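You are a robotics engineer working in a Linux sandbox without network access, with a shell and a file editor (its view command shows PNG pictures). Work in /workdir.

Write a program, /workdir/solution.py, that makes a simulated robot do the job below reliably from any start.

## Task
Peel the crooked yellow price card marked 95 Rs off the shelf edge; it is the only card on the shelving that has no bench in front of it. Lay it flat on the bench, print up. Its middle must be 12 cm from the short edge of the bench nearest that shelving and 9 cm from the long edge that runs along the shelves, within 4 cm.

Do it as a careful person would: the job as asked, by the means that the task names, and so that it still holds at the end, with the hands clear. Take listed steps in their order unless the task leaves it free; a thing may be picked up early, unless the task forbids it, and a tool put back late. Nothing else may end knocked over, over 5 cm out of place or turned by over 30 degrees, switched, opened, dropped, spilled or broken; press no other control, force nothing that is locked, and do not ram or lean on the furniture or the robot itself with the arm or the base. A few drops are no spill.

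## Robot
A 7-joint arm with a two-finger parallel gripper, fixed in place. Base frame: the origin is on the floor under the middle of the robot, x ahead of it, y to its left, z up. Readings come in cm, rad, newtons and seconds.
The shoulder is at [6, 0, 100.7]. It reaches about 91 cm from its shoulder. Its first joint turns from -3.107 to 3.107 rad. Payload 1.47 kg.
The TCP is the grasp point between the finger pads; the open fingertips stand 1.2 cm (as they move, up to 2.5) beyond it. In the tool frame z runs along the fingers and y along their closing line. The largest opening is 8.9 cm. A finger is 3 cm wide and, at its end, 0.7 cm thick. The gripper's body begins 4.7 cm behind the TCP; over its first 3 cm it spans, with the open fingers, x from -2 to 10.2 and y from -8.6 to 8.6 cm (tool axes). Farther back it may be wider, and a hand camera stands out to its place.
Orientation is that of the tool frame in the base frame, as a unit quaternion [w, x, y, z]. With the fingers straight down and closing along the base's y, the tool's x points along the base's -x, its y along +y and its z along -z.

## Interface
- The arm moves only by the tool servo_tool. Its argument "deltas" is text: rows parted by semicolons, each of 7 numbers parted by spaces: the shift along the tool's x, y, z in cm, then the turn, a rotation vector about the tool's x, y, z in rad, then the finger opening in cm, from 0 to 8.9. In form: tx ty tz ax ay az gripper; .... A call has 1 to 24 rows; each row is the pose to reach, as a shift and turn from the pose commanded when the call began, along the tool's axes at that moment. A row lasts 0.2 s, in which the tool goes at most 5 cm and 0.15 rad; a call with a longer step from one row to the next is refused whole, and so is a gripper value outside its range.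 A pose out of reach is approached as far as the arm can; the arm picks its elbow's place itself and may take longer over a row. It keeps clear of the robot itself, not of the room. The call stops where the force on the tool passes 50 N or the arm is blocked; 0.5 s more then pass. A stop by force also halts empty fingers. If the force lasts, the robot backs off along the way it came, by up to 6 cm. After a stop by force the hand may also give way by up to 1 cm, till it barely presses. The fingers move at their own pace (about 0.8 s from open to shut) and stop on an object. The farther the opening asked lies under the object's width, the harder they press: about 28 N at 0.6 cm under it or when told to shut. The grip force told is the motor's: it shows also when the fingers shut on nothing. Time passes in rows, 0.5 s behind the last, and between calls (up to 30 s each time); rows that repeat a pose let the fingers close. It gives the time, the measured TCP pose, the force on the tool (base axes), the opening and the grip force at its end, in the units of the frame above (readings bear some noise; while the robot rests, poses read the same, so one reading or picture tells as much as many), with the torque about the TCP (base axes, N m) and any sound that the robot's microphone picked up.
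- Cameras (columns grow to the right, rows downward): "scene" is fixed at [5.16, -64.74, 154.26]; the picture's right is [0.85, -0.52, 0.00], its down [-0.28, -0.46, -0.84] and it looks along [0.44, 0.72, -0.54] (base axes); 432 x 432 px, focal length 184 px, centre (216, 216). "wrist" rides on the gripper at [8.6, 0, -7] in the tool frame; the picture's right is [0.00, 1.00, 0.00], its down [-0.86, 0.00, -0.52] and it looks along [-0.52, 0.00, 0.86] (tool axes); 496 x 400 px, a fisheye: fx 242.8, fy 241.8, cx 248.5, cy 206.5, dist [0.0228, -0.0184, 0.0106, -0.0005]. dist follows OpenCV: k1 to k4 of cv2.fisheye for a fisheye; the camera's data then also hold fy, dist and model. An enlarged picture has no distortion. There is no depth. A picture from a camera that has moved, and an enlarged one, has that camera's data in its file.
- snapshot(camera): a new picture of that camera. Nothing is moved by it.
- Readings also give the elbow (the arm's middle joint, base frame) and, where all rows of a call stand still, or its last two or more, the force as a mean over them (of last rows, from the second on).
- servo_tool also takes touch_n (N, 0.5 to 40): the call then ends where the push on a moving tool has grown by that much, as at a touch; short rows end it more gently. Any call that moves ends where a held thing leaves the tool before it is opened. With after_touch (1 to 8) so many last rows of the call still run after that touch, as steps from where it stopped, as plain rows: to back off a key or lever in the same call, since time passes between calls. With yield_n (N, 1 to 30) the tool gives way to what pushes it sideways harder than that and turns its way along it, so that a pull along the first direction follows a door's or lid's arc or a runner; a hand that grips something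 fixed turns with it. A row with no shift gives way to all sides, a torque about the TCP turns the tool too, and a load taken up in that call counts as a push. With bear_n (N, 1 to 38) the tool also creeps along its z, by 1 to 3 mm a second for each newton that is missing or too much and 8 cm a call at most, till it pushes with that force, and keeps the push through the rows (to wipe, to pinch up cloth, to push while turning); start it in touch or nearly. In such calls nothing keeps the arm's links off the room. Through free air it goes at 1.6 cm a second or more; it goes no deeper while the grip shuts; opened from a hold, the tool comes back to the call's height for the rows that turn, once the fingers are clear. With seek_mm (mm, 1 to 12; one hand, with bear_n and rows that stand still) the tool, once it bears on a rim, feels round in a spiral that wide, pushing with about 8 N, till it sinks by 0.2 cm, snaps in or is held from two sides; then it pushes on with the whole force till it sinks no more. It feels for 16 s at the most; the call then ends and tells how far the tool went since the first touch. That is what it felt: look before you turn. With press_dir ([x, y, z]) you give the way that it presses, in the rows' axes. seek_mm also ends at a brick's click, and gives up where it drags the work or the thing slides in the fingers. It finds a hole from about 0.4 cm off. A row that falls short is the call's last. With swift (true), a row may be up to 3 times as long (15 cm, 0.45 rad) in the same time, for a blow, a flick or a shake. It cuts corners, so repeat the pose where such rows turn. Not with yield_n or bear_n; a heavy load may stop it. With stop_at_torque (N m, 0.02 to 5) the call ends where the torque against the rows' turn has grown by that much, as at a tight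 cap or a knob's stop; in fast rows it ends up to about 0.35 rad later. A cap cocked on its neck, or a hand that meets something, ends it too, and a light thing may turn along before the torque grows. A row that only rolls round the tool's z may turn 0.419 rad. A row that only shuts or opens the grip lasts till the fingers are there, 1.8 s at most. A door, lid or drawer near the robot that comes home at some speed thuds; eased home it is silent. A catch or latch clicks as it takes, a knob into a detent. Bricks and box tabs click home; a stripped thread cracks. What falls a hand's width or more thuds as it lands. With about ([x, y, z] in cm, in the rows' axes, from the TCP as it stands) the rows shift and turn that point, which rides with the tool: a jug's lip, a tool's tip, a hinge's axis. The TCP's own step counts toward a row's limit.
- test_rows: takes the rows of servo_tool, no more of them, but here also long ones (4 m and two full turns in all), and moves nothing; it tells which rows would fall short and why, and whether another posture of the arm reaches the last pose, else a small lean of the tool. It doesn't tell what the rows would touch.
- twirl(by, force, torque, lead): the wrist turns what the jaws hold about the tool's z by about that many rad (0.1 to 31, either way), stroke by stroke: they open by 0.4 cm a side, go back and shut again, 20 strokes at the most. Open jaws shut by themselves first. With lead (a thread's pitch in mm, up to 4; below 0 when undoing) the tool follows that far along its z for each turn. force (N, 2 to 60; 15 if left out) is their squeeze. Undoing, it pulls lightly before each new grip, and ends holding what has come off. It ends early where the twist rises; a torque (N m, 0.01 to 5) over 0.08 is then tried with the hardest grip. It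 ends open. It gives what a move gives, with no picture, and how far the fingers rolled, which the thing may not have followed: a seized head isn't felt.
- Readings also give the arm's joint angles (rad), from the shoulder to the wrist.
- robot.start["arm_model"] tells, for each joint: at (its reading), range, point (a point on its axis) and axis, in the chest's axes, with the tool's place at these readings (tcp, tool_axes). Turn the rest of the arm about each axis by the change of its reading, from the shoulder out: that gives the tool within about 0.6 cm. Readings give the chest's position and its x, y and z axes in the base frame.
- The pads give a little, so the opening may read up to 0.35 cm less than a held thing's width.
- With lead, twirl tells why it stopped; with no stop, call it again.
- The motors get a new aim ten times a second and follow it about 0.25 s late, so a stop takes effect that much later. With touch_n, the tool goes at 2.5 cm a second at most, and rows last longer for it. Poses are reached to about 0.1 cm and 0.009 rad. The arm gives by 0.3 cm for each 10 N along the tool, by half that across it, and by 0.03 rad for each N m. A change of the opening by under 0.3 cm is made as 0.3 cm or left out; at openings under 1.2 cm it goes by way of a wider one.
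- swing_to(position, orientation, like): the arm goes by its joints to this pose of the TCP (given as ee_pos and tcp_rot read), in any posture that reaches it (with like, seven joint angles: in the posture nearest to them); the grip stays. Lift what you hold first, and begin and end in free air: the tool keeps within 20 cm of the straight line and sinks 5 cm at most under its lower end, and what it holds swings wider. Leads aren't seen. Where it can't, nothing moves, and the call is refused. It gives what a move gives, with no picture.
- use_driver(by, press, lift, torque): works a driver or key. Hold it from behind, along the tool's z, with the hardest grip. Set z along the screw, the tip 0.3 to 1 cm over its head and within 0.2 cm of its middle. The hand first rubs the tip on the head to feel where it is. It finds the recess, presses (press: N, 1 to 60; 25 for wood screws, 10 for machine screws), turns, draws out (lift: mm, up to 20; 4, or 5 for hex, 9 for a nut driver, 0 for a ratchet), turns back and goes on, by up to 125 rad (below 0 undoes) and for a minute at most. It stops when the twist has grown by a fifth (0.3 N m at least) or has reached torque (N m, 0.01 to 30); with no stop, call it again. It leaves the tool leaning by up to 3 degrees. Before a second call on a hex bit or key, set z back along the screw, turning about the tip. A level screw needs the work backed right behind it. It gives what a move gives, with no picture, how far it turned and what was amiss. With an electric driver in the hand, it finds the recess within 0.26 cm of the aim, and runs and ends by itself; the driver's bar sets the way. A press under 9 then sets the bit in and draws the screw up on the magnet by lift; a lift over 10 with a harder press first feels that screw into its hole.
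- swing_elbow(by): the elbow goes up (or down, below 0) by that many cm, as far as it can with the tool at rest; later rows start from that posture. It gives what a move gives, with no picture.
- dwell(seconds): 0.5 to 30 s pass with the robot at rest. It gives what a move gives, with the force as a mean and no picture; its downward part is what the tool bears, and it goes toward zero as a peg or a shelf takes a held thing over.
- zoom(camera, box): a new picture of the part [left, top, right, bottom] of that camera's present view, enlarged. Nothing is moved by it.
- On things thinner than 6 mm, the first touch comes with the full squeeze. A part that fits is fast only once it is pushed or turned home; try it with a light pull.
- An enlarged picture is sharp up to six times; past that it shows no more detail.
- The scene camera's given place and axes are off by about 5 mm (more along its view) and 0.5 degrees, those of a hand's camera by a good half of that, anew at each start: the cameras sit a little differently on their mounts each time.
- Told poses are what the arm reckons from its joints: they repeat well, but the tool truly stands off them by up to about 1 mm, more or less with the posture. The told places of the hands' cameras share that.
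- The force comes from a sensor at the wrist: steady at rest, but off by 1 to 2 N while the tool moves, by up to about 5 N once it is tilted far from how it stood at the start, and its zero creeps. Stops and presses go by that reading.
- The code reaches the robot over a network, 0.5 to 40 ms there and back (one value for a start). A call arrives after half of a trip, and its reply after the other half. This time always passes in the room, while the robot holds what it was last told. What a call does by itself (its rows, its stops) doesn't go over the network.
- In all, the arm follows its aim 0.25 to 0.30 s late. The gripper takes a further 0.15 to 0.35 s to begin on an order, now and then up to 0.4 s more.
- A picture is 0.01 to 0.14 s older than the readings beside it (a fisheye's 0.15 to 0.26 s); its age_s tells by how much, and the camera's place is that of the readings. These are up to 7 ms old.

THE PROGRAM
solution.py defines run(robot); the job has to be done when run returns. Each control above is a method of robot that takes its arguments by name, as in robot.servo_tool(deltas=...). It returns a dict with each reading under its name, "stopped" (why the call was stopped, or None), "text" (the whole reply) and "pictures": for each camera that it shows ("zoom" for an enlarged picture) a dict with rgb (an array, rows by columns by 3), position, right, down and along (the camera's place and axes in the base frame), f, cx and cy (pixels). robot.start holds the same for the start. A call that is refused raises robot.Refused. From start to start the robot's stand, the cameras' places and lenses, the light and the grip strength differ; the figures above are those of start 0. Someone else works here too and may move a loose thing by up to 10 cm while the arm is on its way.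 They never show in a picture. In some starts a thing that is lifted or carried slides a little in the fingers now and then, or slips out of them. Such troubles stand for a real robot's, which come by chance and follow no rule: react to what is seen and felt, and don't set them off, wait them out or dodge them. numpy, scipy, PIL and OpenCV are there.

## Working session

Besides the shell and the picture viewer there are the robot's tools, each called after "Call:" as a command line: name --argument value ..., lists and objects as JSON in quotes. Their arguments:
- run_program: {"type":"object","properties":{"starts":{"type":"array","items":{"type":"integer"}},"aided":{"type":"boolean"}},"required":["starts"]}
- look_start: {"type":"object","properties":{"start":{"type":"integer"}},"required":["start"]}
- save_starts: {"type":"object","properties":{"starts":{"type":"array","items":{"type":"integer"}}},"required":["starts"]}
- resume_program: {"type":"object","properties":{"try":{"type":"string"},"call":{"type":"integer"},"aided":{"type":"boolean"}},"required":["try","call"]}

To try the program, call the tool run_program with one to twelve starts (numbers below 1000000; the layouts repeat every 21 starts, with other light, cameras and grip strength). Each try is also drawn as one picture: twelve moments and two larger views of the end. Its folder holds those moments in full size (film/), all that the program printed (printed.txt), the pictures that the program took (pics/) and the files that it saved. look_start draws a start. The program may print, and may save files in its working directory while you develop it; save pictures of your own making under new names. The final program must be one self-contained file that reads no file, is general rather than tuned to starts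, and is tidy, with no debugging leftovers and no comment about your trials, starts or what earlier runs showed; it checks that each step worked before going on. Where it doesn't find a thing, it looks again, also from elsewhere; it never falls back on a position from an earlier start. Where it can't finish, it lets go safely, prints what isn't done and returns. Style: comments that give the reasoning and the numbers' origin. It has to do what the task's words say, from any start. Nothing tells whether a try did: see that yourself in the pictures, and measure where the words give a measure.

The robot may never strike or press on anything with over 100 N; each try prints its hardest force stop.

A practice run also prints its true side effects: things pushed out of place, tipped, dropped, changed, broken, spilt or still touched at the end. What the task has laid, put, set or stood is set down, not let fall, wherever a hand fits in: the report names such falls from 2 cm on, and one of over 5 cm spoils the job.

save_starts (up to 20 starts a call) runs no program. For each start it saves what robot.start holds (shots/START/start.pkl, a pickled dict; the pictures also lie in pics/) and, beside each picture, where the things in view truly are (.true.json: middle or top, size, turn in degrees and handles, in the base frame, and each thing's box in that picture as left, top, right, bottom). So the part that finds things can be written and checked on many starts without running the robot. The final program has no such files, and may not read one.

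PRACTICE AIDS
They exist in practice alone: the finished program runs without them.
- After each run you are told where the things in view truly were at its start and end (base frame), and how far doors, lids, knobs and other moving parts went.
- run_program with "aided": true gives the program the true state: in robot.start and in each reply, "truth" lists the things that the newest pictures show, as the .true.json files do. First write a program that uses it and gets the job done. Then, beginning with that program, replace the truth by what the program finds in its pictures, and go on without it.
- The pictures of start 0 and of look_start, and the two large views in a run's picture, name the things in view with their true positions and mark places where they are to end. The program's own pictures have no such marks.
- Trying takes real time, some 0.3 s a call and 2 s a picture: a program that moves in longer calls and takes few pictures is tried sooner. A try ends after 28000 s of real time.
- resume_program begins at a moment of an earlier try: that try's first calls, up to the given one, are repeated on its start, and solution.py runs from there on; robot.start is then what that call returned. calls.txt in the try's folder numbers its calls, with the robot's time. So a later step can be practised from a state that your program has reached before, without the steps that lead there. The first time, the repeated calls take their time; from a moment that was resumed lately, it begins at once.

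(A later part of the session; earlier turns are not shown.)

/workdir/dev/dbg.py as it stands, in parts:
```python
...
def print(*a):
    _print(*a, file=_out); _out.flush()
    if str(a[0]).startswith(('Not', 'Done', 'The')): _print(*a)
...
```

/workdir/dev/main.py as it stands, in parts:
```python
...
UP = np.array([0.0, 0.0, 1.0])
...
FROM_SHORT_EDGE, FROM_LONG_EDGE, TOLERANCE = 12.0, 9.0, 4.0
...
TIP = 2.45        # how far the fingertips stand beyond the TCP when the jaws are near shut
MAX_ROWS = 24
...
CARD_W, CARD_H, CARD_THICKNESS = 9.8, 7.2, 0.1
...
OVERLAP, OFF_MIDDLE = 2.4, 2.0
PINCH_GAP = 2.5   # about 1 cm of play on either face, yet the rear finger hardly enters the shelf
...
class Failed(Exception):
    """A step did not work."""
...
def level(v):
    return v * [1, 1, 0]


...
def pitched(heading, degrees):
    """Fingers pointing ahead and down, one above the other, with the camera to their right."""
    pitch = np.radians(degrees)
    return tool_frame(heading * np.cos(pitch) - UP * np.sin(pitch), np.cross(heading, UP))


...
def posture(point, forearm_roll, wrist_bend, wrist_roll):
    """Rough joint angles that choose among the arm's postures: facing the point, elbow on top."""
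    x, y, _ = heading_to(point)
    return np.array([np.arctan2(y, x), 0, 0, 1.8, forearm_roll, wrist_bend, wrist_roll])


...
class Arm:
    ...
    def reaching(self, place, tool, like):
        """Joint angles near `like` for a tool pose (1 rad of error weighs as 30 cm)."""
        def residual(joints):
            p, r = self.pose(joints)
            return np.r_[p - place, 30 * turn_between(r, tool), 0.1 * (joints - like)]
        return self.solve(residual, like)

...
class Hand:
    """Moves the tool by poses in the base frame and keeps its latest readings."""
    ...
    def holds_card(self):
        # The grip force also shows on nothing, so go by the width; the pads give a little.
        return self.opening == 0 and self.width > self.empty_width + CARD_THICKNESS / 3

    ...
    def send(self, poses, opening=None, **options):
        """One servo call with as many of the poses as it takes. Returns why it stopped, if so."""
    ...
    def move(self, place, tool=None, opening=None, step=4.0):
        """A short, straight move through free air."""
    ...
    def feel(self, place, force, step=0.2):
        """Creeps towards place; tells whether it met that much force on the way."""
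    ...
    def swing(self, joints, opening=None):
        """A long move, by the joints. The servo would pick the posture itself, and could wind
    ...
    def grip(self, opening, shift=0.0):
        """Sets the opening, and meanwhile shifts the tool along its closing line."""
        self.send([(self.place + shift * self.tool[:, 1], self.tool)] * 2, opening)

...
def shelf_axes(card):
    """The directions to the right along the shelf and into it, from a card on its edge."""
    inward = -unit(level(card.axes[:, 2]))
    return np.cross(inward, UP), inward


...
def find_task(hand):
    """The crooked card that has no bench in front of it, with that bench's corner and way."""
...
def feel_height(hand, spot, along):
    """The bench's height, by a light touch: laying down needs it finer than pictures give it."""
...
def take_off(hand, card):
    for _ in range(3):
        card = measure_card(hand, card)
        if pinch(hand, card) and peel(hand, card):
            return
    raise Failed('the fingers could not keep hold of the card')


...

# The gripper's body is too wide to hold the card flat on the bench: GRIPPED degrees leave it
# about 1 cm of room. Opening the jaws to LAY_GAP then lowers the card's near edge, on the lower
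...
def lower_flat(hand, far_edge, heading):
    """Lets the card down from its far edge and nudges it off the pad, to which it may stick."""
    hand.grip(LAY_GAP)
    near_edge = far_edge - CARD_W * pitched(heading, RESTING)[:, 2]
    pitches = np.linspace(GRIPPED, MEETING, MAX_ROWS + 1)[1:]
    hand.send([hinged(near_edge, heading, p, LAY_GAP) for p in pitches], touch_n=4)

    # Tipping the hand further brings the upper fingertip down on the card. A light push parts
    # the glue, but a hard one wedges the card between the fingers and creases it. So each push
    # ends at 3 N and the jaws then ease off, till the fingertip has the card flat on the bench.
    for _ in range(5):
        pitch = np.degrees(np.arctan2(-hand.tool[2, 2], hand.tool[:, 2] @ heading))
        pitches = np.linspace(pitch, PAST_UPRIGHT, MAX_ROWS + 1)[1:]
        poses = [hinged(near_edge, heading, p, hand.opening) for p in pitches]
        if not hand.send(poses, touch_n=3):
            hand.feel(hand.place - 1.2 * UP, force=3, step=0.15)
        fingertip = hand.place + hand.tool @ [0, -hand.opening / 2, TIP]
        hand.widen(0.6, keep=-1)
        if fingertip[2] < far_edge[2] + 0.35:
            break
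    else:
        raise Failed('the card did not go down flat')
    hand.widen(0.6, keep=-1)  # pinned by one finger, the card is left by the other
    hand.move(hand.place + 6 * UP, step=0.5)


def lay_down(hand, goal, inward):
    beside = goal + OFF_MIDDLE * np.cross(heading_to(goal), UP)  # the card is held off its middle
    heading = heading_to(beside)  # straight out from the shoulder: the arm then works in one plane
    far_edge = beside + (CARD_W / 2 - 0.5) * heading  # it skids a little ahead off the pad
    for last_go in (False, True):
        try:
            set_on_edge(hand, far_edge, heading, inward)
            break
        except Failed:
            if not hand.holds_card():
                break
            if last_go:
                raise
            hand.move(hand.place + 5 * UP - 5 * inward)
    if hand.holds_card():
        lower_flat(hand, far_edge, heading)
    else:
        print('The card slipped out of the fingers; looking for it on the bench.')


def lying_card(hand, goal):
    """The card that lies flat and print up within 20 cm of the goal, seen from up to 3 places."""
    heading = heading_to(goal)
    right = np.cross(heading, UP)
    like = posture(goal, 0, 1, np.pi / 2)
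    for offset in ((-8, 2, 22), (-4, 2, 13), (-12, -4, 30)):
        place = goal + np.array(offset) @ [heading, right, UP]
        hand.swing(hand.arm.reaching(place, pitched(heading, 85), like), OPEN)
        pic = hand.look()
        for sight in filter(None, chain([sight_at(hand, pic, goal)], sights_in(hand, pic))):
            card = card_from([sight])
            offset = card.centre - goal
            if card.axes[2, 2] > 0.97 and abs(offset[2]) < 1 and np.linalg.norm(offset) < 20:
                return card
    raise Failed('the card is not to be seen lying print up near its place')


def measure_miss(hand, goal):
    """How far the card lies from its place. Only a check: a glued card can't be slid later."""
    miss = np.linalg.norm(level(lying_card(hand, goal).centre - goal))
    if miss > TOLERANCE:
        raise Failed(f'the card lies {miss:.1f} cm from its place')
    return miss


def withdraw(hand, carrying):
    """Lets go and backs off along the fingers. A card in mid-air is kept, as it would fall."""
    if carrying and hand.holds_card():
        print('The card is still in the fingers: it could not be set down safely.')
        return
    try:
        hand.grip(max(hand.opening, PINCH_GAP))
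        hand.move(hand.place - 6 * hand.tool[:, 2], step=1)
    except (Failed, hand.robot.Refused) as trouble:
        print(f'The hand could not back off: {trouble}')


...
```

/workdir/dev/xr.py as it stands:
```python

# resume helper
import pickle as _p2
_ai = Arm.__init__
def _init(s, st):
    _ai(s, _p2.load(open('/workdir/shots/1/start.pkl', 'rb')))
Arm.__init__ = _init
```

```bash
cd /workdir; for s in 210 101 1005; do echo == $s; sed -n '/swing<set_on_edge/,/swing<lying/p' runs/041_start$s/log.txt | cut -c1-300 | sed 's/stopped in row.*CARD/STOP CARD/' | tail -n +3; done
```

```text
== 210
swing<set_on_edge      t72.3 p[ 57.9   -5.92 112.61] F[-0.4  0.1 -0.1] w0.07/22 q[-0.04 -0.28 -0.08  2.13  0.06  0.69  1.43]  CARD [60.8, -4.1, 108.6] tilt 55 yaw -2.0 tool [-1.87 -0.04  4.93]
swing<set_on_edge      t73.9 p[ 60.36  -3.42 103.56] F[-0.8  0.4  0.2] w0.07/22 q[-0.07 -0.18  0.01  2.46 -0.01  0.01  1.55]  CARD [64.2, -1.8, 100.3] tilt 41 yaw -4.0 tool [-1.87 -0.05  4.95]
swing<set_on_edge      t75.5 p[62.91 -1.01 94.57] F[-0.6  0.5  0.4] w0.07/23 q[-0.01  0.23 -0.01  2.54 -0.01 -0.72  1.58]  CARD [67.4, 0.8, 92.3] tilt 27 yaw -1.0 tool [-1.89 -0.02  5.  ]
move<set_on_edge       t76.8 p[63.01 -1.01 87.13] F[-1.3  0.5  0.4] w0.07/22 q[-0.02  0.49  0.    2.49 -0.01 -0.94  1.58]  CARD [67.5, 0.8, 84.9] tilt 27 yaw -1.0 tool [-1.88 -0.01  4.99]
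feel<set_on_edge       t80.0 p[62.89 -1.02 84.59] F[-0.8  0.6  0.5] w0.07/22 q[-0.02  0.58  0.    2.47 -0.01 -1.01  1.57]  CARD [67.3, 0.8, 82.4] tilt 27 yaw -1.0 tool [-1.89 -0.01  4.9 ]
grip<lower_flat        t81.6 p[62.88 -1.02 84.56] F[-0.7  0.4  0.5] w2.99/0 q[-0.02  0.58  0.    2.47 -0.01 -1.01  1.57]  CARD [67.0, 0.8, 81.6] tilt 19 yaw -2.0 tool [-1.89  0.81  4.98]
lower_flat<lay_down    t87.0 p[63.75 -1.01 83.58] F[-0.1 -0.2 -0.1] w2.99/0 q[ 0.01  0.35 -0.03  2.14  0.02  0.29  1.55]  CARD [67.1, 0.8, 81.5] tilt 18 yaw -1.0 tool [-1.87 -2.36  3.12]
lower_flat<lay_down    t88.7 p[63.89 -1.03 83.69] F[-0.9  0.2  1.7] w3.10/4 q[ 0.01  0.37 -0.03  2.06  0.03  0.43  1.55] STOP CARD [67.2, 0.8, 81.5] tilt 17 yaw -1.0 tool [-1.88 -2.54  3.03]
grip<widen             t89.7 p[63.51 -1.04 83.5 ] F[-0.1  0.  -0.1] w3.56/0 q[ 0.01  0.37 -0.03  2.07  0.02  0.44  1.55]  CARD [67.2, 0.8, 80.0] tilt 0 yaw -1.0 tool [-1.9  -2.58  4.35]
lower_flat<lay_down    t95.2 p[64.17 -0.99 82.86] F[0.3 0.2 0. ] w3.56/0 q[ 0.01  0.59 -0.03  1.62  0.02  1.02  1.55]  CARD [67.2, 0.8, 80.0] tilt 0 yaw -1.0 tool [-1.83 -3.24  2.59]
feel<lower_flat        t96.8 p[64.24 -0.99 82.67] F[-0.5  0.1  1.1] w3.53/0 q[ 0.01  0.59 -0.04  1.62  0.02  1.02  1.55] STOP CARD [67.2, 0.8, 80.0] tilt 0 yaw -1.0 tool [-1.83 -3.15  2.42]
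grip<widen             t97.7 p[63.91 -1.01 82.7 ] F[ 0.1  0.  -0.1] w4.25/0 q[ 0.01  0.58 -0.04  1.64  0.02  1.01  1.55]  CARD [67.2, 0.8, 80.0] tilt 0 yaw -1.0 tool [-1.86 -3.48  2.42]
grip<widen             t98.7 p[63.64 -0.99 82.68] F[ 0.4  0.  -0.2] w4.82/0 q[ 0.01  0.57 -0.04  1.65  0.02  1.01  1.55]  CARD [67.2, 0.8, 80.0] tilt 0 yaw -1.0 tool [-1.84 -3.75  2.37]
move<lower_flat        t101.9 p[63.64 -0.99 88.72] F[ 0.2  0.2 -0.3] w4.82/0 q[ 0.02  0.5  -0.04  1.59  0.02  1.15  1.55]  CARD [67.2, 0.8, 80.0] tilt 0 yaw -1.0 tool [-1.83 -4.26  8.39]
swing<lying_card       t103.1 p[ 59.35  -1.22 101.99] F[0.2 0.  0.4] w4.82/0 q[ 0.02  0.12 -0.05  1.77  0.01  1.17  1.53]  CARD [67.2, 0.8, 80.0] tilt 0 yaw -1.0 tool [-1.96 -5.95 22.58]
== 101
swing<set_on_edge      t72.6 p[ 61.7   -2.73 112.68] F[ 0.1  0.1 -0.5] w0.07/23 q[ 0.05 -0.16 -0.11  2.01  0.06  0.69  1.44]  CARD [64.7, -1.1, 108.3] tilt 55 yaw -10.0 tool [-1.52  0.    5.34]
swing<set_on_edge      t74.3 p[ 64.25  -0.35 103.57] F[ 0.1 -0.4 -0.6] w0.07/23 q[ 0.02 -0.06 -0.04  2.33 -0.09  0.01  1.62]  CARD [68.3, 1.1, 99.9] tilt 41 yaw -13.0 tool [-1.52  0.06  5.45]
swing<set_on_edge      t75.8 p[66.73  2.12 94.64] F[ 0.   0.  -0.3] w0.07/24 q[ 0.06  0.31 -0.03  2.4  -0.01 -0.67  1.59]  CARD [71.5, 3.8, 92.1] tilt 27 yaw -8.0 tool [-1.52  0.07  5.45]
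move<set_on_edge       t77.2 p[66.76  2.09 87.13] F[-0.1  0.  -0.4] w0.07/23 q[ 0.05  0.55 -0.02  2.36 -0.01 -0.86  1.58]  CARD [71.6, 3.7, 84.6] tilt 27 yaw -8.0 tool [-1.43  0.04  5.51]
feel<set_on_edge       t80.6 p[66.72  2.12 84.85] F[0.4 0.2 0.2] w0.07/24 q[ 0.04  0.63 -0.01  2.33 -0.01 -0.92  1.58] STOP CARD [71.5, 3.8, 82.4] tilt 26 yaw -8.0 tool [-1.51  0.03  5.42]
grip<lower_flat        t82.1 p[66.73  2.12 84.87] F[ 0.2  0.2 -0.1] w3.00/0 q[ 0.05  0.62 -0.01  2.33 -0.   -0.91  1.58]  CARD [71.2, 3.7, 81.8] tilt 20 yaw -7.0 tool [-1.43  0.68  5.42]
lower_flat<lay_down    t87.5 p[67.5   2.11 83.6 ] F[ 0.3  0.  -0.6] w3.00/0 q[0.02 0.45 0.01 1.98 0.   0.34 1.56]  CARD [72.1, 3.6, 80.0] tilt 0 yaw 2.0 tool [-1.3  -3.06  5.03]
lower_flat<lay_down    t92.8 p[67.73  2.17 83.01] F[-0.1 -0.2 -0.2] w3.00/0 q[ 0.04  0.71 -0.    1.42  0.    1.1   1.57]  CARD [72.1, 3.6, 80.0] tilt 0 yaw 2.0 tool [-1.3  -4.65  2.63]
feel<lower_flat        t94.4 p[67.73  2.17 82.73] F[0.  0.2 0.9] w3.00/0 q[ 0.04  0.71 -0.    1.42  0.    1.1   1.57] STOP CARD [72.1, 3.6, 80.0] tilt 0 yaw 2.0 tool [-1.28 -4.63  2.36]
grip<widen             t95.9 p[67.39  2.15 82.73] F[ 0.  -0.3  0.2] w3.59/0 q[ 0.04  0.7  -0.    1.44  0.    1.09  1.57]  CARD [72.1, 3.6, 80.0] tilt 0 yaw 2.0 tool [-1.29 -4.97  2.33]
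grip<widen             t97.4 p[67.07  2.12 82.75] F[ 0.3 -0.1 -0.3] w4.22/0 q[ 0.04  0.69 -0.01  1.46  0.    1.08  1.57]  CARD [72.1, 3.6, 80.0] tilt 0 yaw 2.0 tool [-1.33 -5.29  2.3 ]
move<lower_flat        t100.5 p[67.07  2.12 88.77] F[ 0.  -0.3 -0.4] w4.22/0 q[ 0.04  0.62 -0.01  1.39  0.    1.22  1.57]  CARD [72.1, 3.6, 80.0] tilt 0 yaw 2.0 tool [-1.35 -5.8   8.3 ]
swing<lying_card       t101.7 p[ 63.12   1.7  101.96] F[ 0.2 -0.4 -0.4] w4.22/0 q[ 0.04  0.25 -0.02  1.6   0.01  1.2   1.53]  CARD [72.1, 3.6, 80.0] tilt 0 yaw 2.0 tool [-1.37 -7.09 22.68]
== 1005
swing<set_on_edge      t67.0 p[ 64.44   0.08 112.57] F[-0.2 -0.2 -0.2] w0.09/23 q[ 0.07 -0.08 -0.08  1.92  0.07  0.68  1.45]  CARD [67.2, 2.1, 108.6] tilt 55 yaw 3.0 tool [-1.8  -0.08  4.92]
swing<set_on_edge      t68.6 p[ 67.01   2.47 103.54] F[-0.6 -0.5 -0.2] w0.09/24 q[ 0.09  0.03 -0.05  2.23 -0.05  0.03  1.59]  CARD [70.7, 4.3, 100.3] tilt 41 yaw 1.0 tool [-1.71 -0.09  4.95]
swing<set_on_edge      t70.1 p[69.53  4.87 94.52] F[-0.3 -0.5 -0.6] w0.09/24 q[ 0.1   0.38 -0.02  2.29 -0.01 -0.63  1.58]  CARD [73.8, 6.9, 92.4] tilt 27 yaw 3.0 tool [-1.7  -0.11  4.89]
move<set_on_edge       t71.5 p[69.52  4.84 86.95] F[-0.1 -0.8 -0.3] w0.09/23 q[ 0.08  0.6  -0.01  2.25 -0.   -0.81  1.58]  CARD [73.8, 6.9, 84.8] tilt 27 yaw 3.0 tool [-1.73 -0.08  4.92]
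feel<set_on_edge       t74.7 p[69.47  4.92 84.55] F[-0.5 -0.7 -0.2] w0.09/23 q[ 0.08  0.68 -0.01  2.22  0.   -0.86  1.57]  CARD [73.8, 7.0, 82.4] tilt 27 yaw 3.0 tool [-1.75 -0.11  4.96]
grip<lower_flat        t76.2 p[69.47  4.92 84.55] F[-0.4 -0.9 -0.1] w2.99/0 q[ 0.08  0.68 -0.01  2.22  0.   -0.86  1.57]  CARD [73.4, 7.0, 81.7] tilt 19 yaw 4.0 tool [-1.78  0.7   4.92]
lower_flat<lay_down    t81.6 p[70.31  4.97 83.49] F[-0.3 -0.8  0. ] w2.99/0 q[0.08 0.53 0.   1.85 0.01 0.4  1.56]  CARD [73.5, 7.1, 81.5] tilt 17 yaw 4.0 tool [-1.87 -2.41  3.06]
lower_flat<lay_down    t83.4 p[70.44  4.99 83.65] F[-0.7 -0.6  1.1] w3.13/2 q[ 0.08  0.56 -0.01  1.76  0.01  0.54  1.57] STOP CARD [73.6, 7.1, 81.5] tilt 18 yaw 4.0 tool [-1.86 -2.57  3.  ]
grip<widen             t84.4 p[70.09  4.86 83.43] F[-0.6 -0.5 -0.3] w3.60/0 q[ 0.09  0.56 -0.01  1.76  0.    0.55  1.57]  CARD [73.8, 7.0, 80.0] tilt 0 yaw 5.0 tool [-1.87 -2.8   4.33]
lower_flat<lay_down    t89.8 p[70.77  5.1  82.76] F[-0.2 -0.2  0.1] w3.60/0 q[ 0.08  0.85 -0.01  1.18  0.01  1.2   1.56]  CARD [73.8, 7.0, 80.0] tilt 0 yaw 5.0 tool [-1.64 -3.4   2.48]
feel<lower_flat        t91.4 p[70.86  5.1  82.65] F[-1.3  0.   1.7] w3.55/0 q[ 0.08  0.85 -0.01  1.18  0.01  1.2   1.56] STOP CARD [73.8, 7.0, 80.0] tilt 0 yaw 5.0 tool [-1.65 -3.3   2.38]
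grip<widen             t93.0 p[70.5   4.98 82.61] F[ 0.  -0.2 -0.3] w4.17/0 q[ 0.08  0.83 -0.01  1.21  0.01  1.19  1.56]  CARD [73.8, 7.0, 80.0] tilt 0 yaw 5.0 tool [-1.74 -3.66  2.31]
grip<widen             t94.5 p[70.24  4.95 82.63] F[-0.2 -0.2 -0.3] w4.76/0 q[ 0.08  0.82 -0.01  1.23  0.01  1.18  1.56]  CARD [73.8, 7.0, 80.0] tilt 0 yaw 5.0 tool [-1.75 -3.92  2.31]
move<lower_flat        t97.7 p[70.19  5.01 88.58] F[-0.4 -0.1  0.2] w4.76/0 q[ 0.09  0.77 -0.01  1.15  0.01  1.31  1.56]  CARD [73.8, 7.0, 80.0] tilt 0 yaw 5.0 tool [-1.67 -4.49  8.22]
swing<lying_card       t99.1 p[ 65.93   4.39 101.88] F[-0.3 -0.4 -0.4] w4.76/0 q[ 0.09  0.36 -0.02  1.44  0.01  1.25  1.53]  CARD [73.8, 7.0, 80.0] tilt 0 yaw 5.0 tool [-1.72 -6.18 22.5 ]
```

View /workdir/runs/041_start101/film.png

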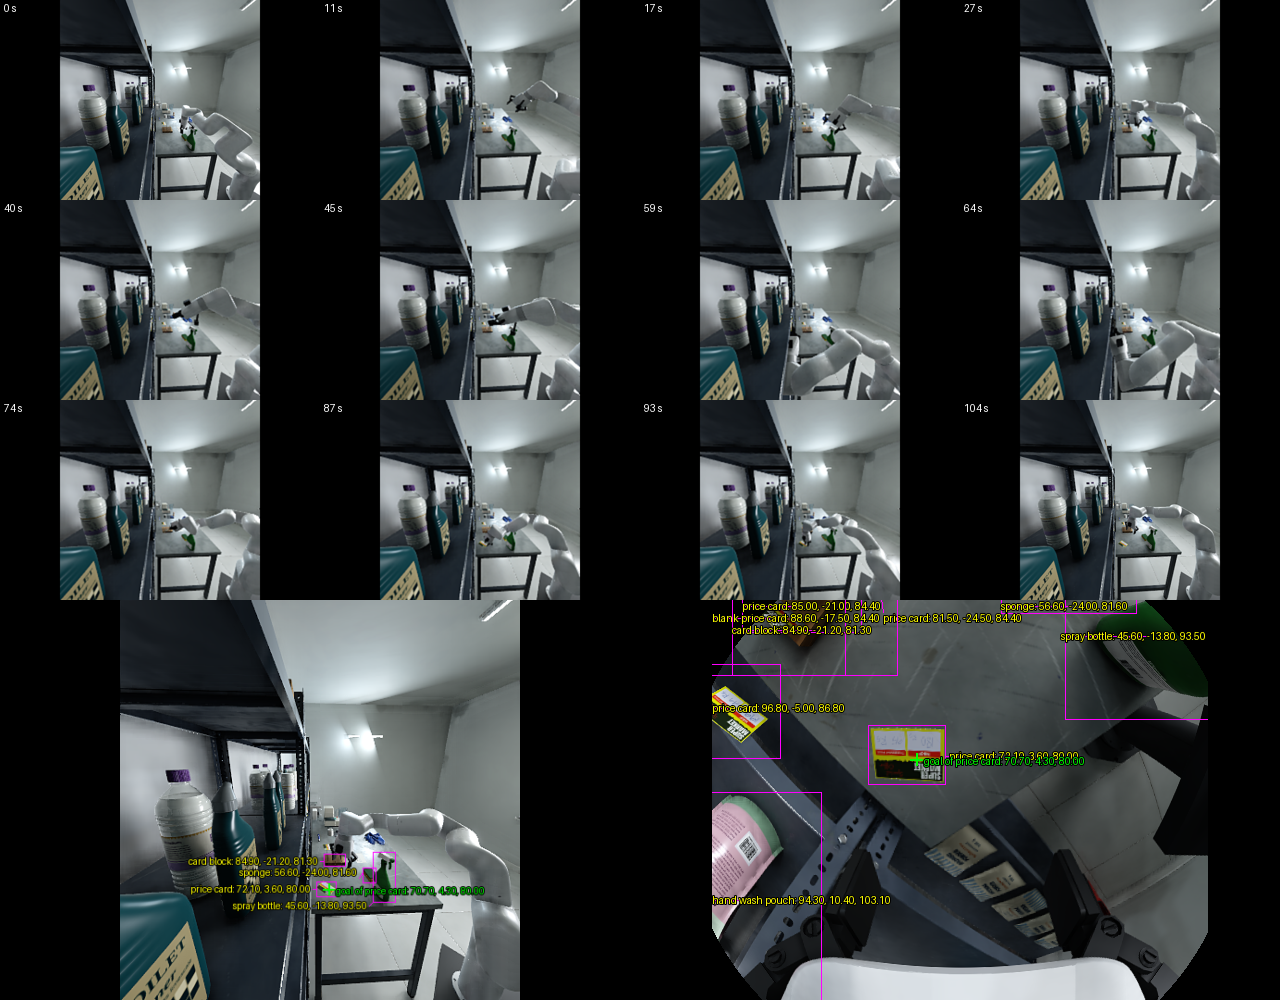

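```bash
cd /workdir; python3 dev/clear.py 041; ls runs/041_start101/film; sed -n 296,378p dev/main.py
```

```text
start101 arm-shelf -0.1 feel<pinch; arm-bottle 14.5 swing<set_on_e; cam-shelf -0.1 grip<pinch; hand-bottle 10.0 move<set_on_ed; box-shelf -6.1 grip<pinch;
start210 arm-shelf -0.1 feel<pinch; arm-bottle 16.1 swing<set_on_e; cam-shelf -0.1 feel<pinch; hand-bottle 9.8 feel<set_on_ed; box-shelf -6.1 feel<pinch;
start1005 arm-shelf -0.1 feel<pinch; arm-bottle 13.2 feel<set_on_ed; cam-shelf -0.2 feel<pinch; hand-bottle 9.1 move<set_on_ed; box-shelf -6.2 feel<pinch;
00_0s.png
01_11s.png
02_17s.png
03_27s.png
04_40s.png
05_45s.png
06_59s.png
07_64s.png
08_74s.png
09_87s.png
10_93s.png
11_104s.png
    for left, right in ((4, 47), (51, 94)):
        pattern[35:42, left:right] = (210, 70, 50)              # red caption
        pattern[42:69, left:right] = (215, 215, 225)            # white price field
    flat = np.float32([[0, 0], [98, 0], [98, 72], [0, 72]]) - 0.5
    warp = cv2.getPerspectiveTransform(np.float32(quad), flat)
    seen = cv2.warpPerspective(np.float32(rgb), warp, (98, 72))
    a, b = (cv2.GaussianBlur(image - image.mean((0, 1)), (0, 0), 2) for image in (seen, pattern))
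    return (a * b).sum() / (np.linalg.norm(a) * np.linalg.norm(b) + 1e-6)


def sharpen(yellow, quad):
    """Fits each side of a rough quad to the steepest outward fall of yellow, within 7 px."""
    lines = []
    across = np.arange(-7, 7.01, 0.25)
    for a, b in zip(quad, np.roll(quad, -1, 0)):
        outward = unit([b[1] - a[1], a[0] - b[0]])
        feet = a + np.linspace(0.08, 0.92, 40)[:, None] * (b - a)
        profile = sample(yellow, feet[:, None] + across[:, None] * outward)
        steepest = (profile[:, :-6] - profile[:, 6:]).argmax(1)
        edge = feet + across[3:-3][steepest, None] * outward
        dx, dy, x, y = cv2.fitLine(np.float32(edge), cv2.DIST_HUBER, 0.5, 0.01, 0.01).ravel()
        lines.append([dy, -dx, dx * y - dy * x])
    crossings = np.cross(np.roll(lines, 1, 0), lines).astype(float)
    if np.abs(crossings[:, 2]).min() < 0.1:  # two neighbouring sides are all but parallel
        return quad
    return crossings[:, :2] / crossings[:, 2:]


def card_outline(rgb):
    """A price card's corners in an enlarged picture, in the order of CORNERS, or None."""
    yellow = yellowness(rgb)
    peak = np.percentile(yellow, 99.5)
    # Thresholds go by the peak, as the light varies. A lower one keeps the thin top border
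    # whole; a higher one parts the card from beige labels behind it. 12 is above the grain.
    for share in (0.35, 0.25, 0.5):
        mask = np.uint8(yellow > max(12, share * peak))
        _, labels, stats, _ = cv2.connectedComponentsWithStats(mask)
        for label in 1 + np.argsort(-stats[1:, cv2.CC_STAT_AREA])[:3]:
            hull = cv2.convexHull(np.int32(np.argwhere(labels == label)[:, ::-1]))
            quad = cv2.approxPolyDP(hull, 0.025 * cv2.arcLength(hull, True), True)[:, 0]
            if len(quad) != 4 or cv2.contourArea(quad) < 40 ** 2:
                continue
            quad = sharpen(yellow, sharpen(yellow, quad.astype(float)))
            for first in range(4):
                turned = np.roll(quad, first, 0)
                if print_likeness(rgb, turned) > 0.85:  # leaves room for lettering and glare
                    return turned
    return None


def enlarge(hand, pic, middle, radius):
    """Zooms in on a square of the present view; gives the Sight of a card in it, or None."""
    height, width = pic['rgb'].shape[:2]
    box = np.clip([*(middle - radius), *(middle + radius)], 0, [width, height] * 2).astype(int)
    if min(box[2:] - box[:2]) < 20:
        return None
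    try:
        zoom = hand.robot.zoom(camera='wrist', box=box.tolist())['pictures']['zoom']
    except hand.robot.Refused:
        return None
    quad = card_outline(zoom['rgb'])
    return None if quad is None else Sight(zoom, quad, hand.tool)


def sight_at(hand, pic, point):
    """The card expected at this point. 9 cm is half its diagonal, with 3 cm to spare."""
    radius = pic['f'] * 9 / np.linalg.norm(point - pic['position'])
    return enlarge(hand, pic, project(pic, point), radius)


def sights_in(hand, pic):
    """The cards among the five largest yellow patches of the picture."""
    yellow = yellowness(pic['rgb'])
    mask = np.uint8(yellow > max(15, 0.3 * yellow.max()))
    stats = cv2.connectedComponentsWithStats(cv2.dilate(mask, np.ones((5, 5), np.uint8)))[2][1:]
    for left, top, width, height, _ in sorted(stats, key=lambda s: -s[cv2.CC_STAT_AREA])[:5]:
        middle = np.array([left + width / 2, top + height / 2])
        sight = enlarge(hand, pic, middle, max(25, 0.9 * max(width, height)))
        if sight:
            yield sight


def card_from(sights):
```

```bash
cd /workdir; grep -n '81.6 s' runs/041_start210/calls.txt; cat > dev/x9.py <<'EOF'
def _run(robot):
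    hand = Hand(robot); hand.opening = 3
    hand.feel(hand.place - 2.5 * UP, force=3, step=0.1)
EOF
cat dev/main.py dev/dbg.py dev/xr.py dev/x9.py > solution.py
```

```text
61:61 81.6 s servo_tool
```

Call:
resume_program --try "041_start210" --call 61 --aided true

```text
start 210: the program ran to its end; ended at 84 s after 1 calls; force stops 0; side effects: card end is still touched; card end doesn't lie flat; picture: runs/042_start210/film.png
truly, at the start (base frame, cm): price card middle [57.0, 27.8, 125.3], turned -45.0 degrees; pricing bench top top [97.6, -50.9, 80.0], turned -45.0 degrees; spray bottle trigger middle [38.8, -15.8, 102.5], turned to -0.0 degrees (shut 0.0, open 20.0); spray bottle middle [42.1, -17.3, 93.5], turned -25.0 degrees; sponge middle [53.0, -27.6, 81.6]; hand wash pouch middle [90.7, 6.9, 103.1], turned -43.0 degrees; blank price card middle [85.0, -21.0, 84.4], turned -45.0 degrees; card block middle [81.3, -24.7, 81.3], turned -45.0 degrees; price card middle [88.7, -3.9, 125.5], turned -45.0 degrees; price card middle [93.3, -8.5, 86.8], turned -45.0 degrees
truly, at the end (base frame, cm): price card middle [67.1, 0.9, 81.2], turned -1.0 degrees; pricing bench top top [97.6, -50.9, 80.0], turned -45.0 degrees; blank price card middle [85.0, -21.0, 84.4], turned -45.0 degrees; price card middle [81.5, -24.5, 84.4], turned -45.0 degrees; card block middle [81.3, -24.7, 81.3], turned -45.0 degrees; price card middle [93.3, -8.5, 86.8], turned -45.0 degrees; hand wash pouch middle [90.7, 6.9, 103.1], turned -43.0 degrees; stock card middle [68.6, -41.7, 80.0], turned -45.0 degrees
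truly, parts that move: spray bottle trigger turns from 0 (shut) to 20 (open) degrees: -0 at the start, -0 to -0 on the way, -0 at the end
```

```bash
cd /workdir; cut -c1-330 runs/042_start210/log.txt
```

```text
run<<module>           t81.0 p[62.97 -0.98 84.58] F[-0.4  0.5  0.4] w2.99/0 q[-0.02  0.58  0.    2.46  0.01 -1.    1.57]  CARD [67.0, 0.9, 81.6] tilt 19 yaw -2.0 tool [-1.96  0.83  4.91]
feel<run               t83.7 p[62.92 -0.99 83.79] F[-1.4  0.4  1.5] w2.99/0 q[-0.02  0.61  0.01  2.45  0.01 -1.02  1.57] stopped in row 11: the force on the tool changed by as much  CARD [67.1, 0.9, 81.2] tilt 14 yaw -1.0 tool [-1.97  0.41  4.87]
```

```bash
cd /workdir; python3 - <<'EOF'
s=open('dev/main.py').read()
a=s.index("# The gripper's body is too wide to hold the card flat")
b=s.index("    # Tipping the hand further brings")
new='''# The gripper's body is too wide to hold the card flat on the bench. Fingers that point down by
# SHALLOW degrees leave it nearly 1 cm of room; STEEP keeps the wrist out of an obstacle's way.
SHALLOW, STEEP = 27.0, 55.0
# Opening to LAY_GAP lets the card sink with the lower pad by atan(LAY_GAP / 2 / CARD_W) degrees.
LAY_GAP, SINK = 3.0, 9.0
# With the card at the slope RESTING, the fingers can stand up and stay 0.5 cm over the bench.
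# The upper one meets the card once they are steeper than it by atan(LAY_GAP / OVERLAP), and
# just past upright it is the lower of the two.
RESTING, MEETING, PAST_UPRIGHT = 18.0, 69.0, 95.0


def hinged(far_edge, heading, slope, pitch, opening):
    """The tool's pose with the lower pad at the near edge of a card that leans at this slope."""
    near_edge = far_edge - CARD_W * pitched(heading, slope)[:, 2]
    tool = pitched(heading, pitch)
    return near_edge - tool @ [0, opening / 2, TIP - OVERLAP], tool


def set_on_edge(hand, far_edge, heading, inward, pitch):
    """Carries the card to the bench and sets its far edge down, print uppermost."""
    place, tool = hinged(far_edge + 0.15 * UP, heading, pitch, pitch, 0)  # 0.15: the arm's error
    # The wrist rolls through more than half a turn; do that high up and away from the shelves.
    like = posture(far_edge, 0, 0, np.pi / 2)
    high = far_edge - 9 * heading - 7 * inward + 33 * UP
    hand.swing(hand.arm.reaching(high, pitched(heading, STEEP), like))
    hand.swing(hand.arm.reaching(place + 10 * UP, tool, like))
    hand.move(place + 3 * UP, tool, step=2)
    # A card that has shifted in the fingers touches early; stop there, so as not to bend it.
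    hand.feel(place, force=2)


def lower_flat(hand, far_edge, heading, pitch):
    """Lets the card down about its far edge and nudges it off the pad, to which it may stick."""
    hand.grip(LAY_GAP)
    arc = np.linspace((pitch - SINK, pitch), (RESTING, MEETING), MAX_ROWS + 1)[1:]
    hand.send([hinged(far_edge, heading, *angles, LAY_GAP) for angles in arc], touch_n=4)

'''
s=s[:a]+new+s[b:]
s=s.replace("hinged(near_edge, heading, p, hand.opening)","hinged(far_edge, heading, RESTING, p, hand.opening)")

a=s.index("    for last_go in (False, True):")
b=s.index("def lying_card")
s=s[:a]+'''    for pitch in (SHALLOW, STEEP):
        try:
            set_on_edge(hand, far_edge, heading, inward, pitch)
            break
        except Failed:
            if not hand.holds_card():
                break
            if pitch == STEEP:
                raise
            hand.move(hand.place + 5 * UP)
    if hand.holds_card():
        lower_flat(hand, far_edge, heading, pitch)
    else:
        print('The card slipped out of the fingers; looking for it on the bench.')


'''+s[b:]

a=s.index("def withdraw(")
s=s[:a]+'''def withdraw(hand, bench_height):
    """Lets go and backs off along the fingers. A peeled card is first lowered till it touches."""
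    try:
        if bench_height is not None and hand.holds_card():
            lowest = level(hand.place) + (bench_height + TIP) * UP
            if not hand.feel(lowest, force=3, step=0.6):
                raise Failed('there is nothing under the card to set it on')
        hand.grip(max(hand.opening, PINCH_GAP))
        hand.move(hand.place - 6 * hand.tool[:, 2], step=1)
    except (Failed, hand.robot.Refused) as trouble:
        print(f'The hand could not let go and back off safely: {trouble}.')


def run(robot):
    hand = Hand(robot)
    peeled = False
    try:
        card, corner, along = find_task(hand)
        inward = shelf_axes(card)[1]
        goal = corner + FROM_SHORT_EDGE * along - FROM_LONG_EDGE * inward
        goal[2] = feel_height(hand, goal - 4 * inward, along)  # 4 cm more room for the hand
        take_off(hand, card)
        peeled = True
        lay_down(hand, goal, inward)
        miss = measure_miss(hand, goal)
        print(f'Done: the card lies flat and print up, {miss:.1f} cm from its place.')
    except (Failed, robot.Refused) as trouble:
        left = 'laying the card in its place' if peeled else 'peeling the card off and laying it'
        print(f'Not done: {left} ({trouble}).')
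        withdraw(hand, goal[2] if peeled else None)
'''
open('dev/main.py','w').write(s)
EOF
sed -n '/laying it down/,$p' dev/main.py; awk 'length>100' dev/main.py
cat > dev/x10.py <<'EOF'

# force the first go (start-dependent: both goes) to fail
_soe = set_on_edge
def set_on_edge(hand, far_edge, heading, inward, pitch):
    if pitch == SHALLOW or far_edge[0] > 77:
        like = posture(far_edge, 0, 0, np.pi / 2)
        place, tool = hinged(far_edge + 0.15 * UP, heading, pitch, pitch, 0)
        hand.swing(hand.arm.reaching(far_edge - 9 * heading - 7 * inward + 33 * UP, pitched(heading, STEEP), like))
        hand.swing(hand.arm.reaching(place + 10 * UP, tool, like))
        raise Failed('forced')
    _soe(hand, far_edge, heading, inward, pitch)
EOF
cat dev/main.py dev/dbg.py dev/x10.py > solution.py
```

```text
# ---------------------------------------------------------------- laying it down

# The gripper's body is too wide to hold the card flat on the bench. Fingers that point down by
# SHALLOW degrees leave it nearly 1 cm of room; STEEP keeps the wrist out of an obstacle's way.
SHALLOW, STEEP = 27.0, 55.0
# Opening to LAY_GAP lets the card sink with the lower pad by atan(LAY_GAP / 2 / CARD_W) degrees.
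LAY_GAP, SINK = 3.0, 9.0
# With the card at the slope RESTING, the fingers can stand up and stay 0.5 cm over the bench.
# The upper one meets the card once they are steeper than it by atan(LAY_GAP / OVERLAP), and
# just past upright it is the lower of the two.
RESTING, MEETING, PAST_UPRIGHT = 18.0, 69.0, 95.0


def hinged(far_edge, heading, slope, pitch, opening):
    """The tool's pose with the lower pad at the near edge of a card that leans at this slope."""
    near_edge = far_edge - CARD_W * pitched(heading, slope)[:, 2]
    tool = pitched(heading, pitch)
    return near_edge - tool @ [0, opening / 2, TIP - OVERLAP], tool


def set_on_edge(hand, far_edge, heading, inward, pitch):
    """Carries the card to the bench and sets its far edge down, print uppermost."""
    place, tool = hinged(far_edge + 0.15 * UP, heading, pitch, pitch, 0)  # 0.15: the arm's error
    # The wrist rolls through more than half a turn; do that high up and away from the shelves.
    like = posture(far_edge, 0, 0, np.pi / 2)
    high = far_edge - 9 * heading - 7 * inward + 33 * UP
    hand.swing(hand.arm.reaching(high, pitched(heading, STEEP), like))
    hand.swing(hand.arm.reaching(place + 10 * UP, tool, like))
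    hand.move(place + 3 * UP, tool, step=2)
    # A card that has shifted in the fingers touches early; stop there, so as not to bend it.
    hand.feel(place, force=2)


def lower_flat(hand, far_edge, heading, pitch):
    """Lets the card down about its far edge and nudges it off the pad, to which it may stick."""
    hand.grip(LAY_GAP)
    arc = np.linspace((pitch - SINK, pitch), (RESTING, MEETING), MAX_ROWS + 1)[1:]
    hand.send([hinged(far_edge, heading, *angles, LAY_GAP) for angles in arc], touch_n=4)

    # Tipping the hand further brings the upper fingertip down on the card. A light push parts
    # the glue, but a hard one wedges the card between the fingers and creases it. So each push
    # ends at 3 N and the jaws then ease off, till the fingertip has the card flat on the bench.
    for _ in range(5):
        pitch = np.degrees(np.arctan2(-hand.tool[2, 2], hand.tool[:, 2] @ heading))
        pitches = np.linspace(pitch, PAST_UPRIGHT, MAX_ROWS + 1)[1:]
        poses = [hinged(far_edge, heading, RESTING, p, hand.opening) for p in pitches]
        if not hand.send(poses, touch_n=3):
            hand.feel(hand.place - 1.2 * UP, force=3, step=0.15)
        fingertip = hand.place + hand.tool @ [0, -hand.opening / 2, TIP]
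        hand.widen(0.6, keep=-1)
        if fingertip[2] < far_edge[2] + 0.35:
            break
    else:
        raise Failed('the card did not go down flat')
    hand.widen(0.6, keep=-1)  # pinned by one finger, the card is left by the other
    hand.move(hand.place + 6 * UP, step=0.5)


def lay_down(hand, goal, inward):
    beside = goal + OFF_MIDDLE * np.cross(heading_to(goal), UP)  # the card is held off its middle
    heading = heading_to(beside)  # straight out from the shoulder: the arm then works in one plane
    far_edge = beside + (CARD_W / 2 - 0.5) * heading  # it skids a little ahead off the pad
    for pitch in (SHALLOW, STEEP):
        try:
            set_on_edge(hand, far_edge, heading, inward, pitch)
            break
        except Failed:
            if not hand.holds_card():
                break
            if pitch == STEEP:
                raise
            hand.move(hand.place + 5 * UP)
    if hand.holds_card():
        lower_flat(hand, far_edge, heading, pitch)
    else:
        print('The card slipped out of the fingers; looking for it on the bench.')


def lying_card(hand, goal):
    """The card that lies flat and print up within 20 cm of the goal, seen from up to 3 places."""
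    heading = heading_to(goal)
    right = np.cross(heading, UP)
    like = posture(goal, 0, 1, np.pi / 2)
    for offset in ((-8, 2, 22), (-4, 2, 13), (-12, -4, 30)):
        place = goal + np.array(offset) @ [heading, right, UP]
        hand.swing(hand.arm.reaching(place, pitched(heading, 85), like), OPEN)
        pic = hand.look()
        for sight in filter(None, chain([sight_at(hand, pic, goal)], sights_in(hand, pic))):
            card = card_from([sight])
            offset = card.centre - goal
            if card.axes[2, 2] > 0.97 and abs(offset[2]) < 1 and np.linalg.norm(offset) < 20:
                return card
    raise Failed('the card is not to be seen lying print up near its place')


def measure_miss(hand, goal):
    """How far the card lies from its place. Only a check: a glued card can't be slid later."""
    miss = np.linalg.norm(level(lying_card(hand, goal).centre - goal))
    if miss > TOLERANCE:
        raise Failed(f'the card lies {miss:.1f} cm from its place')
    return miss


def withdraw(hand, bench_height):
    """Lets go and backs off along the fingers. A peeled card is first lowered till it touches."""
    try:
        if bench_height is not None and hand.holds_card():
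            lowest = level(hand.place) + (bench_height + TIP) * UP
            if not hand.feel(lowest, force=3, step=0.6):
                raise Failed('there is nothing under the card to set it on')
        hand.grip(max(hand.opening, PINCH_GAP))
        hand.move(hand.place - 6 * hand.tool[:, 2], step=1)
    except (Failed, hand.robot.Refused) as trouble:
        print(f'The hand could not let go and back off safely: {trouble}.')


def run(robot):
    hand = Hand(robot)
    peeled = False
    try:
        card, corner, along = find_task(hand)
        inward = shelf_axes(card)[1]
        goal = corner + FROM_SHORT_EDGE * along - FROM_LONG_EDGE * inward
        goal[2] = feel_height(hand, goal - 4 * inward, along)  # 4 cm more room for the hand
        take_off(hand, card)
        peeled = True
        lay_down(hand, goal, inward)
        miss = measure_miss(hand, goal)
        print(f'Done: the card lies flat and print up, {miss:.1f} cm from its place.')
    except (Failed, robot.Refused) as trouble:
        left = 'laying the card in its place' if peeled else 'peeling the card off and laying it'
        print(f'Not done: {left} ({trouble}).')
        withdraw(hand, goal[2] if peeled else None)
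```

Call:
run_program --starts '[210,1005]' --aided true

```text
start 210: the program ran to its end; ended at 113 s after 77 calls; force stops 0; side effects: none; picture: runs/043_start210/film.png
truly, at the start (base frame, cm): price card middle [57.0, 27.8, 125.3], turned -45.0 degrees; pricing bench top top [97.6, -50.9, 80.0], turned -45.0 degrees; spray bottle trigger middle [38.8, -15.8, 102.5], turned to -0.0 degrees (shut 0.0, open 20.0); spray bottle middle [42.1, -17.3, 93.5], turned -25.0 degrees; sponge middle [53.0, -27.6, 81.6]; hand wash pouch middle [90.7, 6.9, 103.1], turned -43.0 degrees; blank price card middle [85.0, -21.0, 84.4], turned -45.0 degrees; card block middle [81.3, -24.7, 81.3], turned -45.0 degrees; price card middle [88.7, -3.9, 125.5], turned -45.0 degrees; price card middle [93.3, -8.5, 86.8], turned -45.0 degrees
truly, at the end (base frame, cm): price card middle [67.9, 0.8, 80.0], turned 0.0 degrees; pricing bench top top [97.6, -50.9, 80.0], turned -45.0 degrees; spray bottle middle [42.1, -17.3, 93.5], turned -25.0 degrees; hand wash pouch middle [90.7, 6.9, 103.1], turned -43.0 degrees; sponge middle [53.0, -27.6, 81.6]; price card middle [81.5, -24.5, 84.4], turned -45.0 degrees; blank price card middle [85.0, -21.0, 84.4], turned -45.0 degrees; price card middle [78.0, -28.1, 84.4], turned -45.0 degrees; price card middle [88.7, -3.9, 125.5], turned -45.0 degrees; price card middle [93.3, -8.5, 86.8], turned -45.0 degrees; card block middle [81.3, -24.7, 81.3], turned -45.0 degrees
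truly, parts that move: spray bottle trigger turns from 0 (shut) to 20 (open) degrees: -0 at the start, -0 to -0 on the way, -0 at the end
Done: the card lies flat and print up, 0.7 cm from its place.

start 1005: the program ran to its end; ended at 81 s after 59 calls; force stops 0; side effects: card end is still touched; card end doesn't lie flat; card end does not stay where it was left; picture: runs/043_start1005/film.png
truly, at the start (base frame, cm): price card middle [64.1, 34.8, 125.3], turned -45.0 degrees; pricing bench top top [104.7, -43.8, 80.0], turned -45.0 degrees; toilet cleaner bottle middle [63.8, 50.7, 100.0], turned -35.0 degrees; nozzle cap middle [62.6, 51.5, 110.8], turned -35.0 degrees; bath cleaner bottle middle [40.8, 71.0, 100.0], turned -48.0 degrees; nozzle cap middle [39.8, 72.0, 110.8], turned -48.0 degrees; bath cleaner bottle middle [52.0, 75.9, 100.0], turned -37.0 degrees; nozzle cap middle [50.9, 76.7, 110.8], turned -37.0 degrees
truly, at the end (base frame, cm): price card middle [71.4, 6.2, 87.9], turned -10.0 degrees; spray bottle middle [49.1, -10.2, 93.5], turned -25.0 degrees; spray bottle trigger middle [45.8, -8.7, 102.5], turned to -0.0 degrees (shut 0.0, open 20.0); sponge middle [60.1, -20.5, 81.6]; hand wash pouch middle [97.8, 14.0, 103.1], turned -43.0 degrees; price card middle [88.6, -17.5, 84.4], turned -45.0 degrees; blank price card middle [92.1, -13.9, 84.4], turned -45.0 degrees; price card middle [85.0, -21.0, 84.4], turned -45.0 degrees; card block middle [88.4, -17.6, 81.3], turned -45.0 degrees; price card middle [100.4, -1.4, 86.8], turned -45.0 degrees; price card middle [95.8, 3.2, 125.5], turned -45.0 degrees; stock card middle [75.7, -34.6, 80.0], turned -45.0 degrees
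truly, parts that move: spray bottle trigger turns from 0 (shut) to 20 (open) degrees: -0 at the start, -0 to -0 on the way, -0 at the end
Not done: laying the card in its place (forced).
```

```bash
cd /workdir; for s in 210 1005; do echo == $s; sed -n '/swing<set_on_edge/,/swing<lying/p' runs/043_start$s/log.txt | cut -c1-300 | sed 's/stopped in row.*CARD/STOP CARD/' | tail -n +5; done
```

```text
== 210
swing<set_on_edge      t78.0 p[62.85 -1.   94.61] F[-0.4  0.4  0.5] w0.07/22 q[-0.04  0.23  0.03  2.54  0.02 -0.73  1.55]  CARD [67.3, 0.9, 92.3] tilt 27 yaw -1.0 tool [-2.    0.07  4.98]
move<lay_down          t79.0 p[62.88 -1.   99.59] F[-0.9  0.4  0.5] w0.07/23 q[-0.04  0.07  0.03  2.54  0.02 -0.57  1.55]  CARD [67.4, 0.9, 97.3] tilt 27 yaw -1.0 tool [-2.    0.    5.03]
swing<set_on_edge      t80.5 p[ 60.24  -3.47 106.34] F[-0.6  0.6  0.2] w0.07/23 q[-0.07 -0.23  0.01  2.42  0.04  0.09  1.5 ]  CARD [64.1, -1.7, 103.0] tilt 41 yaw -3.0 tool [-1.99  0.    5.02]
swing<set_on_edge      t82.0 p[ 57.58  -5.88 112.95] F[-0.3 -0.1  0.1] w0.07/22 q[-0.07 -0.29 -0.06  2.12  0.08  0.71  1.41]  CARD [60.5, -3.9, 108.9] tilt 55 yaw -1.0 tool [-2.01 -0.06  4.98]
swing<set_on_edge      t83.2 p[66.07 -1.03 98.21] F[-0.3  0.1 -0.2] w0.07/22 q[-0.04  0.1   0.02  2.15 -0.01  0.29  1.57]  CARD [69.0, 0.9, 94.1] tilt 55 yaw -1.0 tool [-1.99 -0.02  5.03]
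move<set_on_edge       t84.6 p[65.95 -1.03 91.22] F[-0.6 -0.4  0.1] w0.07/22 q[-0.03  0.22  0.01  2.22 -0.01  0.09  1.58]  CARD [68.9, 0.9, 87.1] tilt 55 yaw -1.0 tool [-1.97 -0.03  5.05]
feel<set_on_edge       t88.4 p[65.99 -1.04 88.15] F[-0.2  0.   0.1] w0.07/22 q[-0.02  0.29  0.    2.23 -0.01  0.01  1.58]  CARD [68.9, 0.9, 84.1] tilt 55 yaw -1.0 tool [-1.99 -0.04  4.97]
grip<lower_flat        t90.0 p[65.99 -1.04 88.15] F[-0.3 -0.1  0.2] w2.99/0 q[-0.02  0.29  0.    2.23 -0.01  0.01  1.58]  CARD [68.3, 0.8, 83.6] tilt 47 yaw -3.0 tool [-1.88  0.73  5.03]
lower_flat<lay_down    t95.4 p[63.81 -0.99 83.62] F[ 0.  -0.1  0. ] w2.99/0 q[-0.03  0.35  0.01  2.15  0.01  0.28  1.57]  CARD [67.2, 0.9, 81.5] tilt 17 yaw -2.0 tool [-1.94 -2.35  3.2 ]
lower_flat<lay_down    t100.8 p[63.79 -1.07 82.88] F[ 0.4  0.  -0.2] w2.99/0 q[-0.01  0.57 -0.01  1.64 -0.    1.01  1.57]  CARD [67.9, 0.8, 80.0] tilt 0 yaw 0.0 tool [-1.95 -4.32  2.5 ]
feel<lower_flat        t102.2 p[63.83 -1.07 82.71] F[-0.4  0.   0.6] w2.99/0 q[-0.01  0.58 -0.01  1.64 -0.    1.01  1.57] STOP CARD [67.9, 0.8, 80.0] tilt 0 yaw 0.0 tool [-1.95 -4.26  2.34]
grip<widen             t103.2 p[63.49 -1.08 82.71] F[0.5 0.  0. ] w3.60/0 q[-0.01  0.56 -0.01  1.66 -0.    1.    1.57]  CARD [67.9, 0.8, 80.0] tilt 0 yaw 0.0 tool [-1.96 -4.59  2.32]
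grip<widen             t104.7 p[63.24 -1.07 82.71] F[ 0.1  0.2 -0.2] w4.21/0 q[-0.01  0.56 -0.01  1.67 -0.    1.    1.57]  CARD [67.9, 0.8, 80.0] tilt 0 yaw 0.0 tool [-1.96 -4.84  2.3 ]
move<lower_flat        t107.9 p[63.24 -1.03 88.73] F[ 0.   0.2 -0.1] w4.21/0 q[-0.    0.48 -0.02  1.61  0.    1.13  1.57]  CARD [67.9, 0.8, 80.0] tilt 0 yaw 0.0 tool [-1.96 -5.34  8.3 ]
swing<lying_card       t109.9 p[ 59.36  -1.2  101.91] F[ 0.1  0.3 -0.2] w4.21/0 q[-0.    0.12 -0.02  1.77  0.01  1.17  1.52]  CARD [67.9, 0.8, 80.0] tilt 0 yaw 0.0 tool [-1.8  -6.62 22.58]
== 1005
swing<set_on_edge      t66.8 p[69.47  4.95 94.52] F[-0.2 -0.8 -0.3] w0.09/23 q[ 0.09  0.38 -0.02  2.29 -0.02 -0.63  1.59]  CARD [73.8, 7.0, 92.4] tilt 27 yaw 2.0 tool [-1.7  -0.14  4.95]
move<lay_down          t67.8 p[69.47  4.94 99.51] F[-0.4 -0.7 -0.4] w0.09/24 q[ 0.09  0.25 -0.02  2.29 -0.01 -0.49  1.58]  CARD [73.8, 6.9, 97.4] tilt 27 yaw 2.0 tool [-1.61 -0.15  4.94]
swing<set_on_edge      t69.3 p[ 66.82   2.54 106.27] F[-0.3 -0.5 -0.9] w0.09/24 q[ 0.03 -0.02  0.01  2.2  -0.04  0.1   1.58]  CARD [70.6, 4.4, 103.1] tilt 41 yaw 0.0 tool [-1.72 -0.18  4.98]
swing<set_on_edge      t70.9 p[ 64.19   0.11 112.91] F[-0.4 -0.5 -0.4] w0.09/23 q[ 0.02 -0.08 -0.03  1.92  0.08  0.7   1.43]  CARD [67.0, 2.2, 108.9] tilt 55 yaw 2.0 tool [-1.85 -0.13  4.99]
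swing<set_on_edge      t72.2 p[72.65  5.21 98.12] F[-0.3  0.  -0.5] w0.09/24 q[ 0.08  0.31 -0.01  1.86 -0.    0.36  1.58]  CARD [75.5, 7.2, 94.1] tilt 55 yaw 1.0 tool [-1.77 -0.17  5.01]
Not done: laying the card in its place (forced).
feel<withdraw          t77.1 p[72.68  5.21 88.04] F[-0.2 -0.2  0.3] w0.09/23 q[0.08 0.47 0.   1.95 0.03 0.11 1.54] STOP CARD [75.5, 7.2, 84.1] tilt 54 yaw 2.0 tool [-1.73 -0.15  4.94]
grip<withdraw          t78.7 p[72.69  5.21 88.05] F[-0.3 -0.7  0.3] w2.48/0 q[ 0.09  0.47 -0.01  1.94  0.02  0.12  1.55]  CARD [75.1, 7.0, 83.7] tilt 47 yaw 1.0 tool [-1.59  0.4   5.02]
move<withdraw          t80.5 p[69.27  4.89 92.95] F[-0.4 -0.5 -0.6] w2.48/0 q[ 0.1   0.28 -0.02  2.06  0.02  0.19  1.55]  CARD [71.4, 6.2, 87.9] tilt 54 yaw -10.0 tool [-1.14  1.04  5.42]
```

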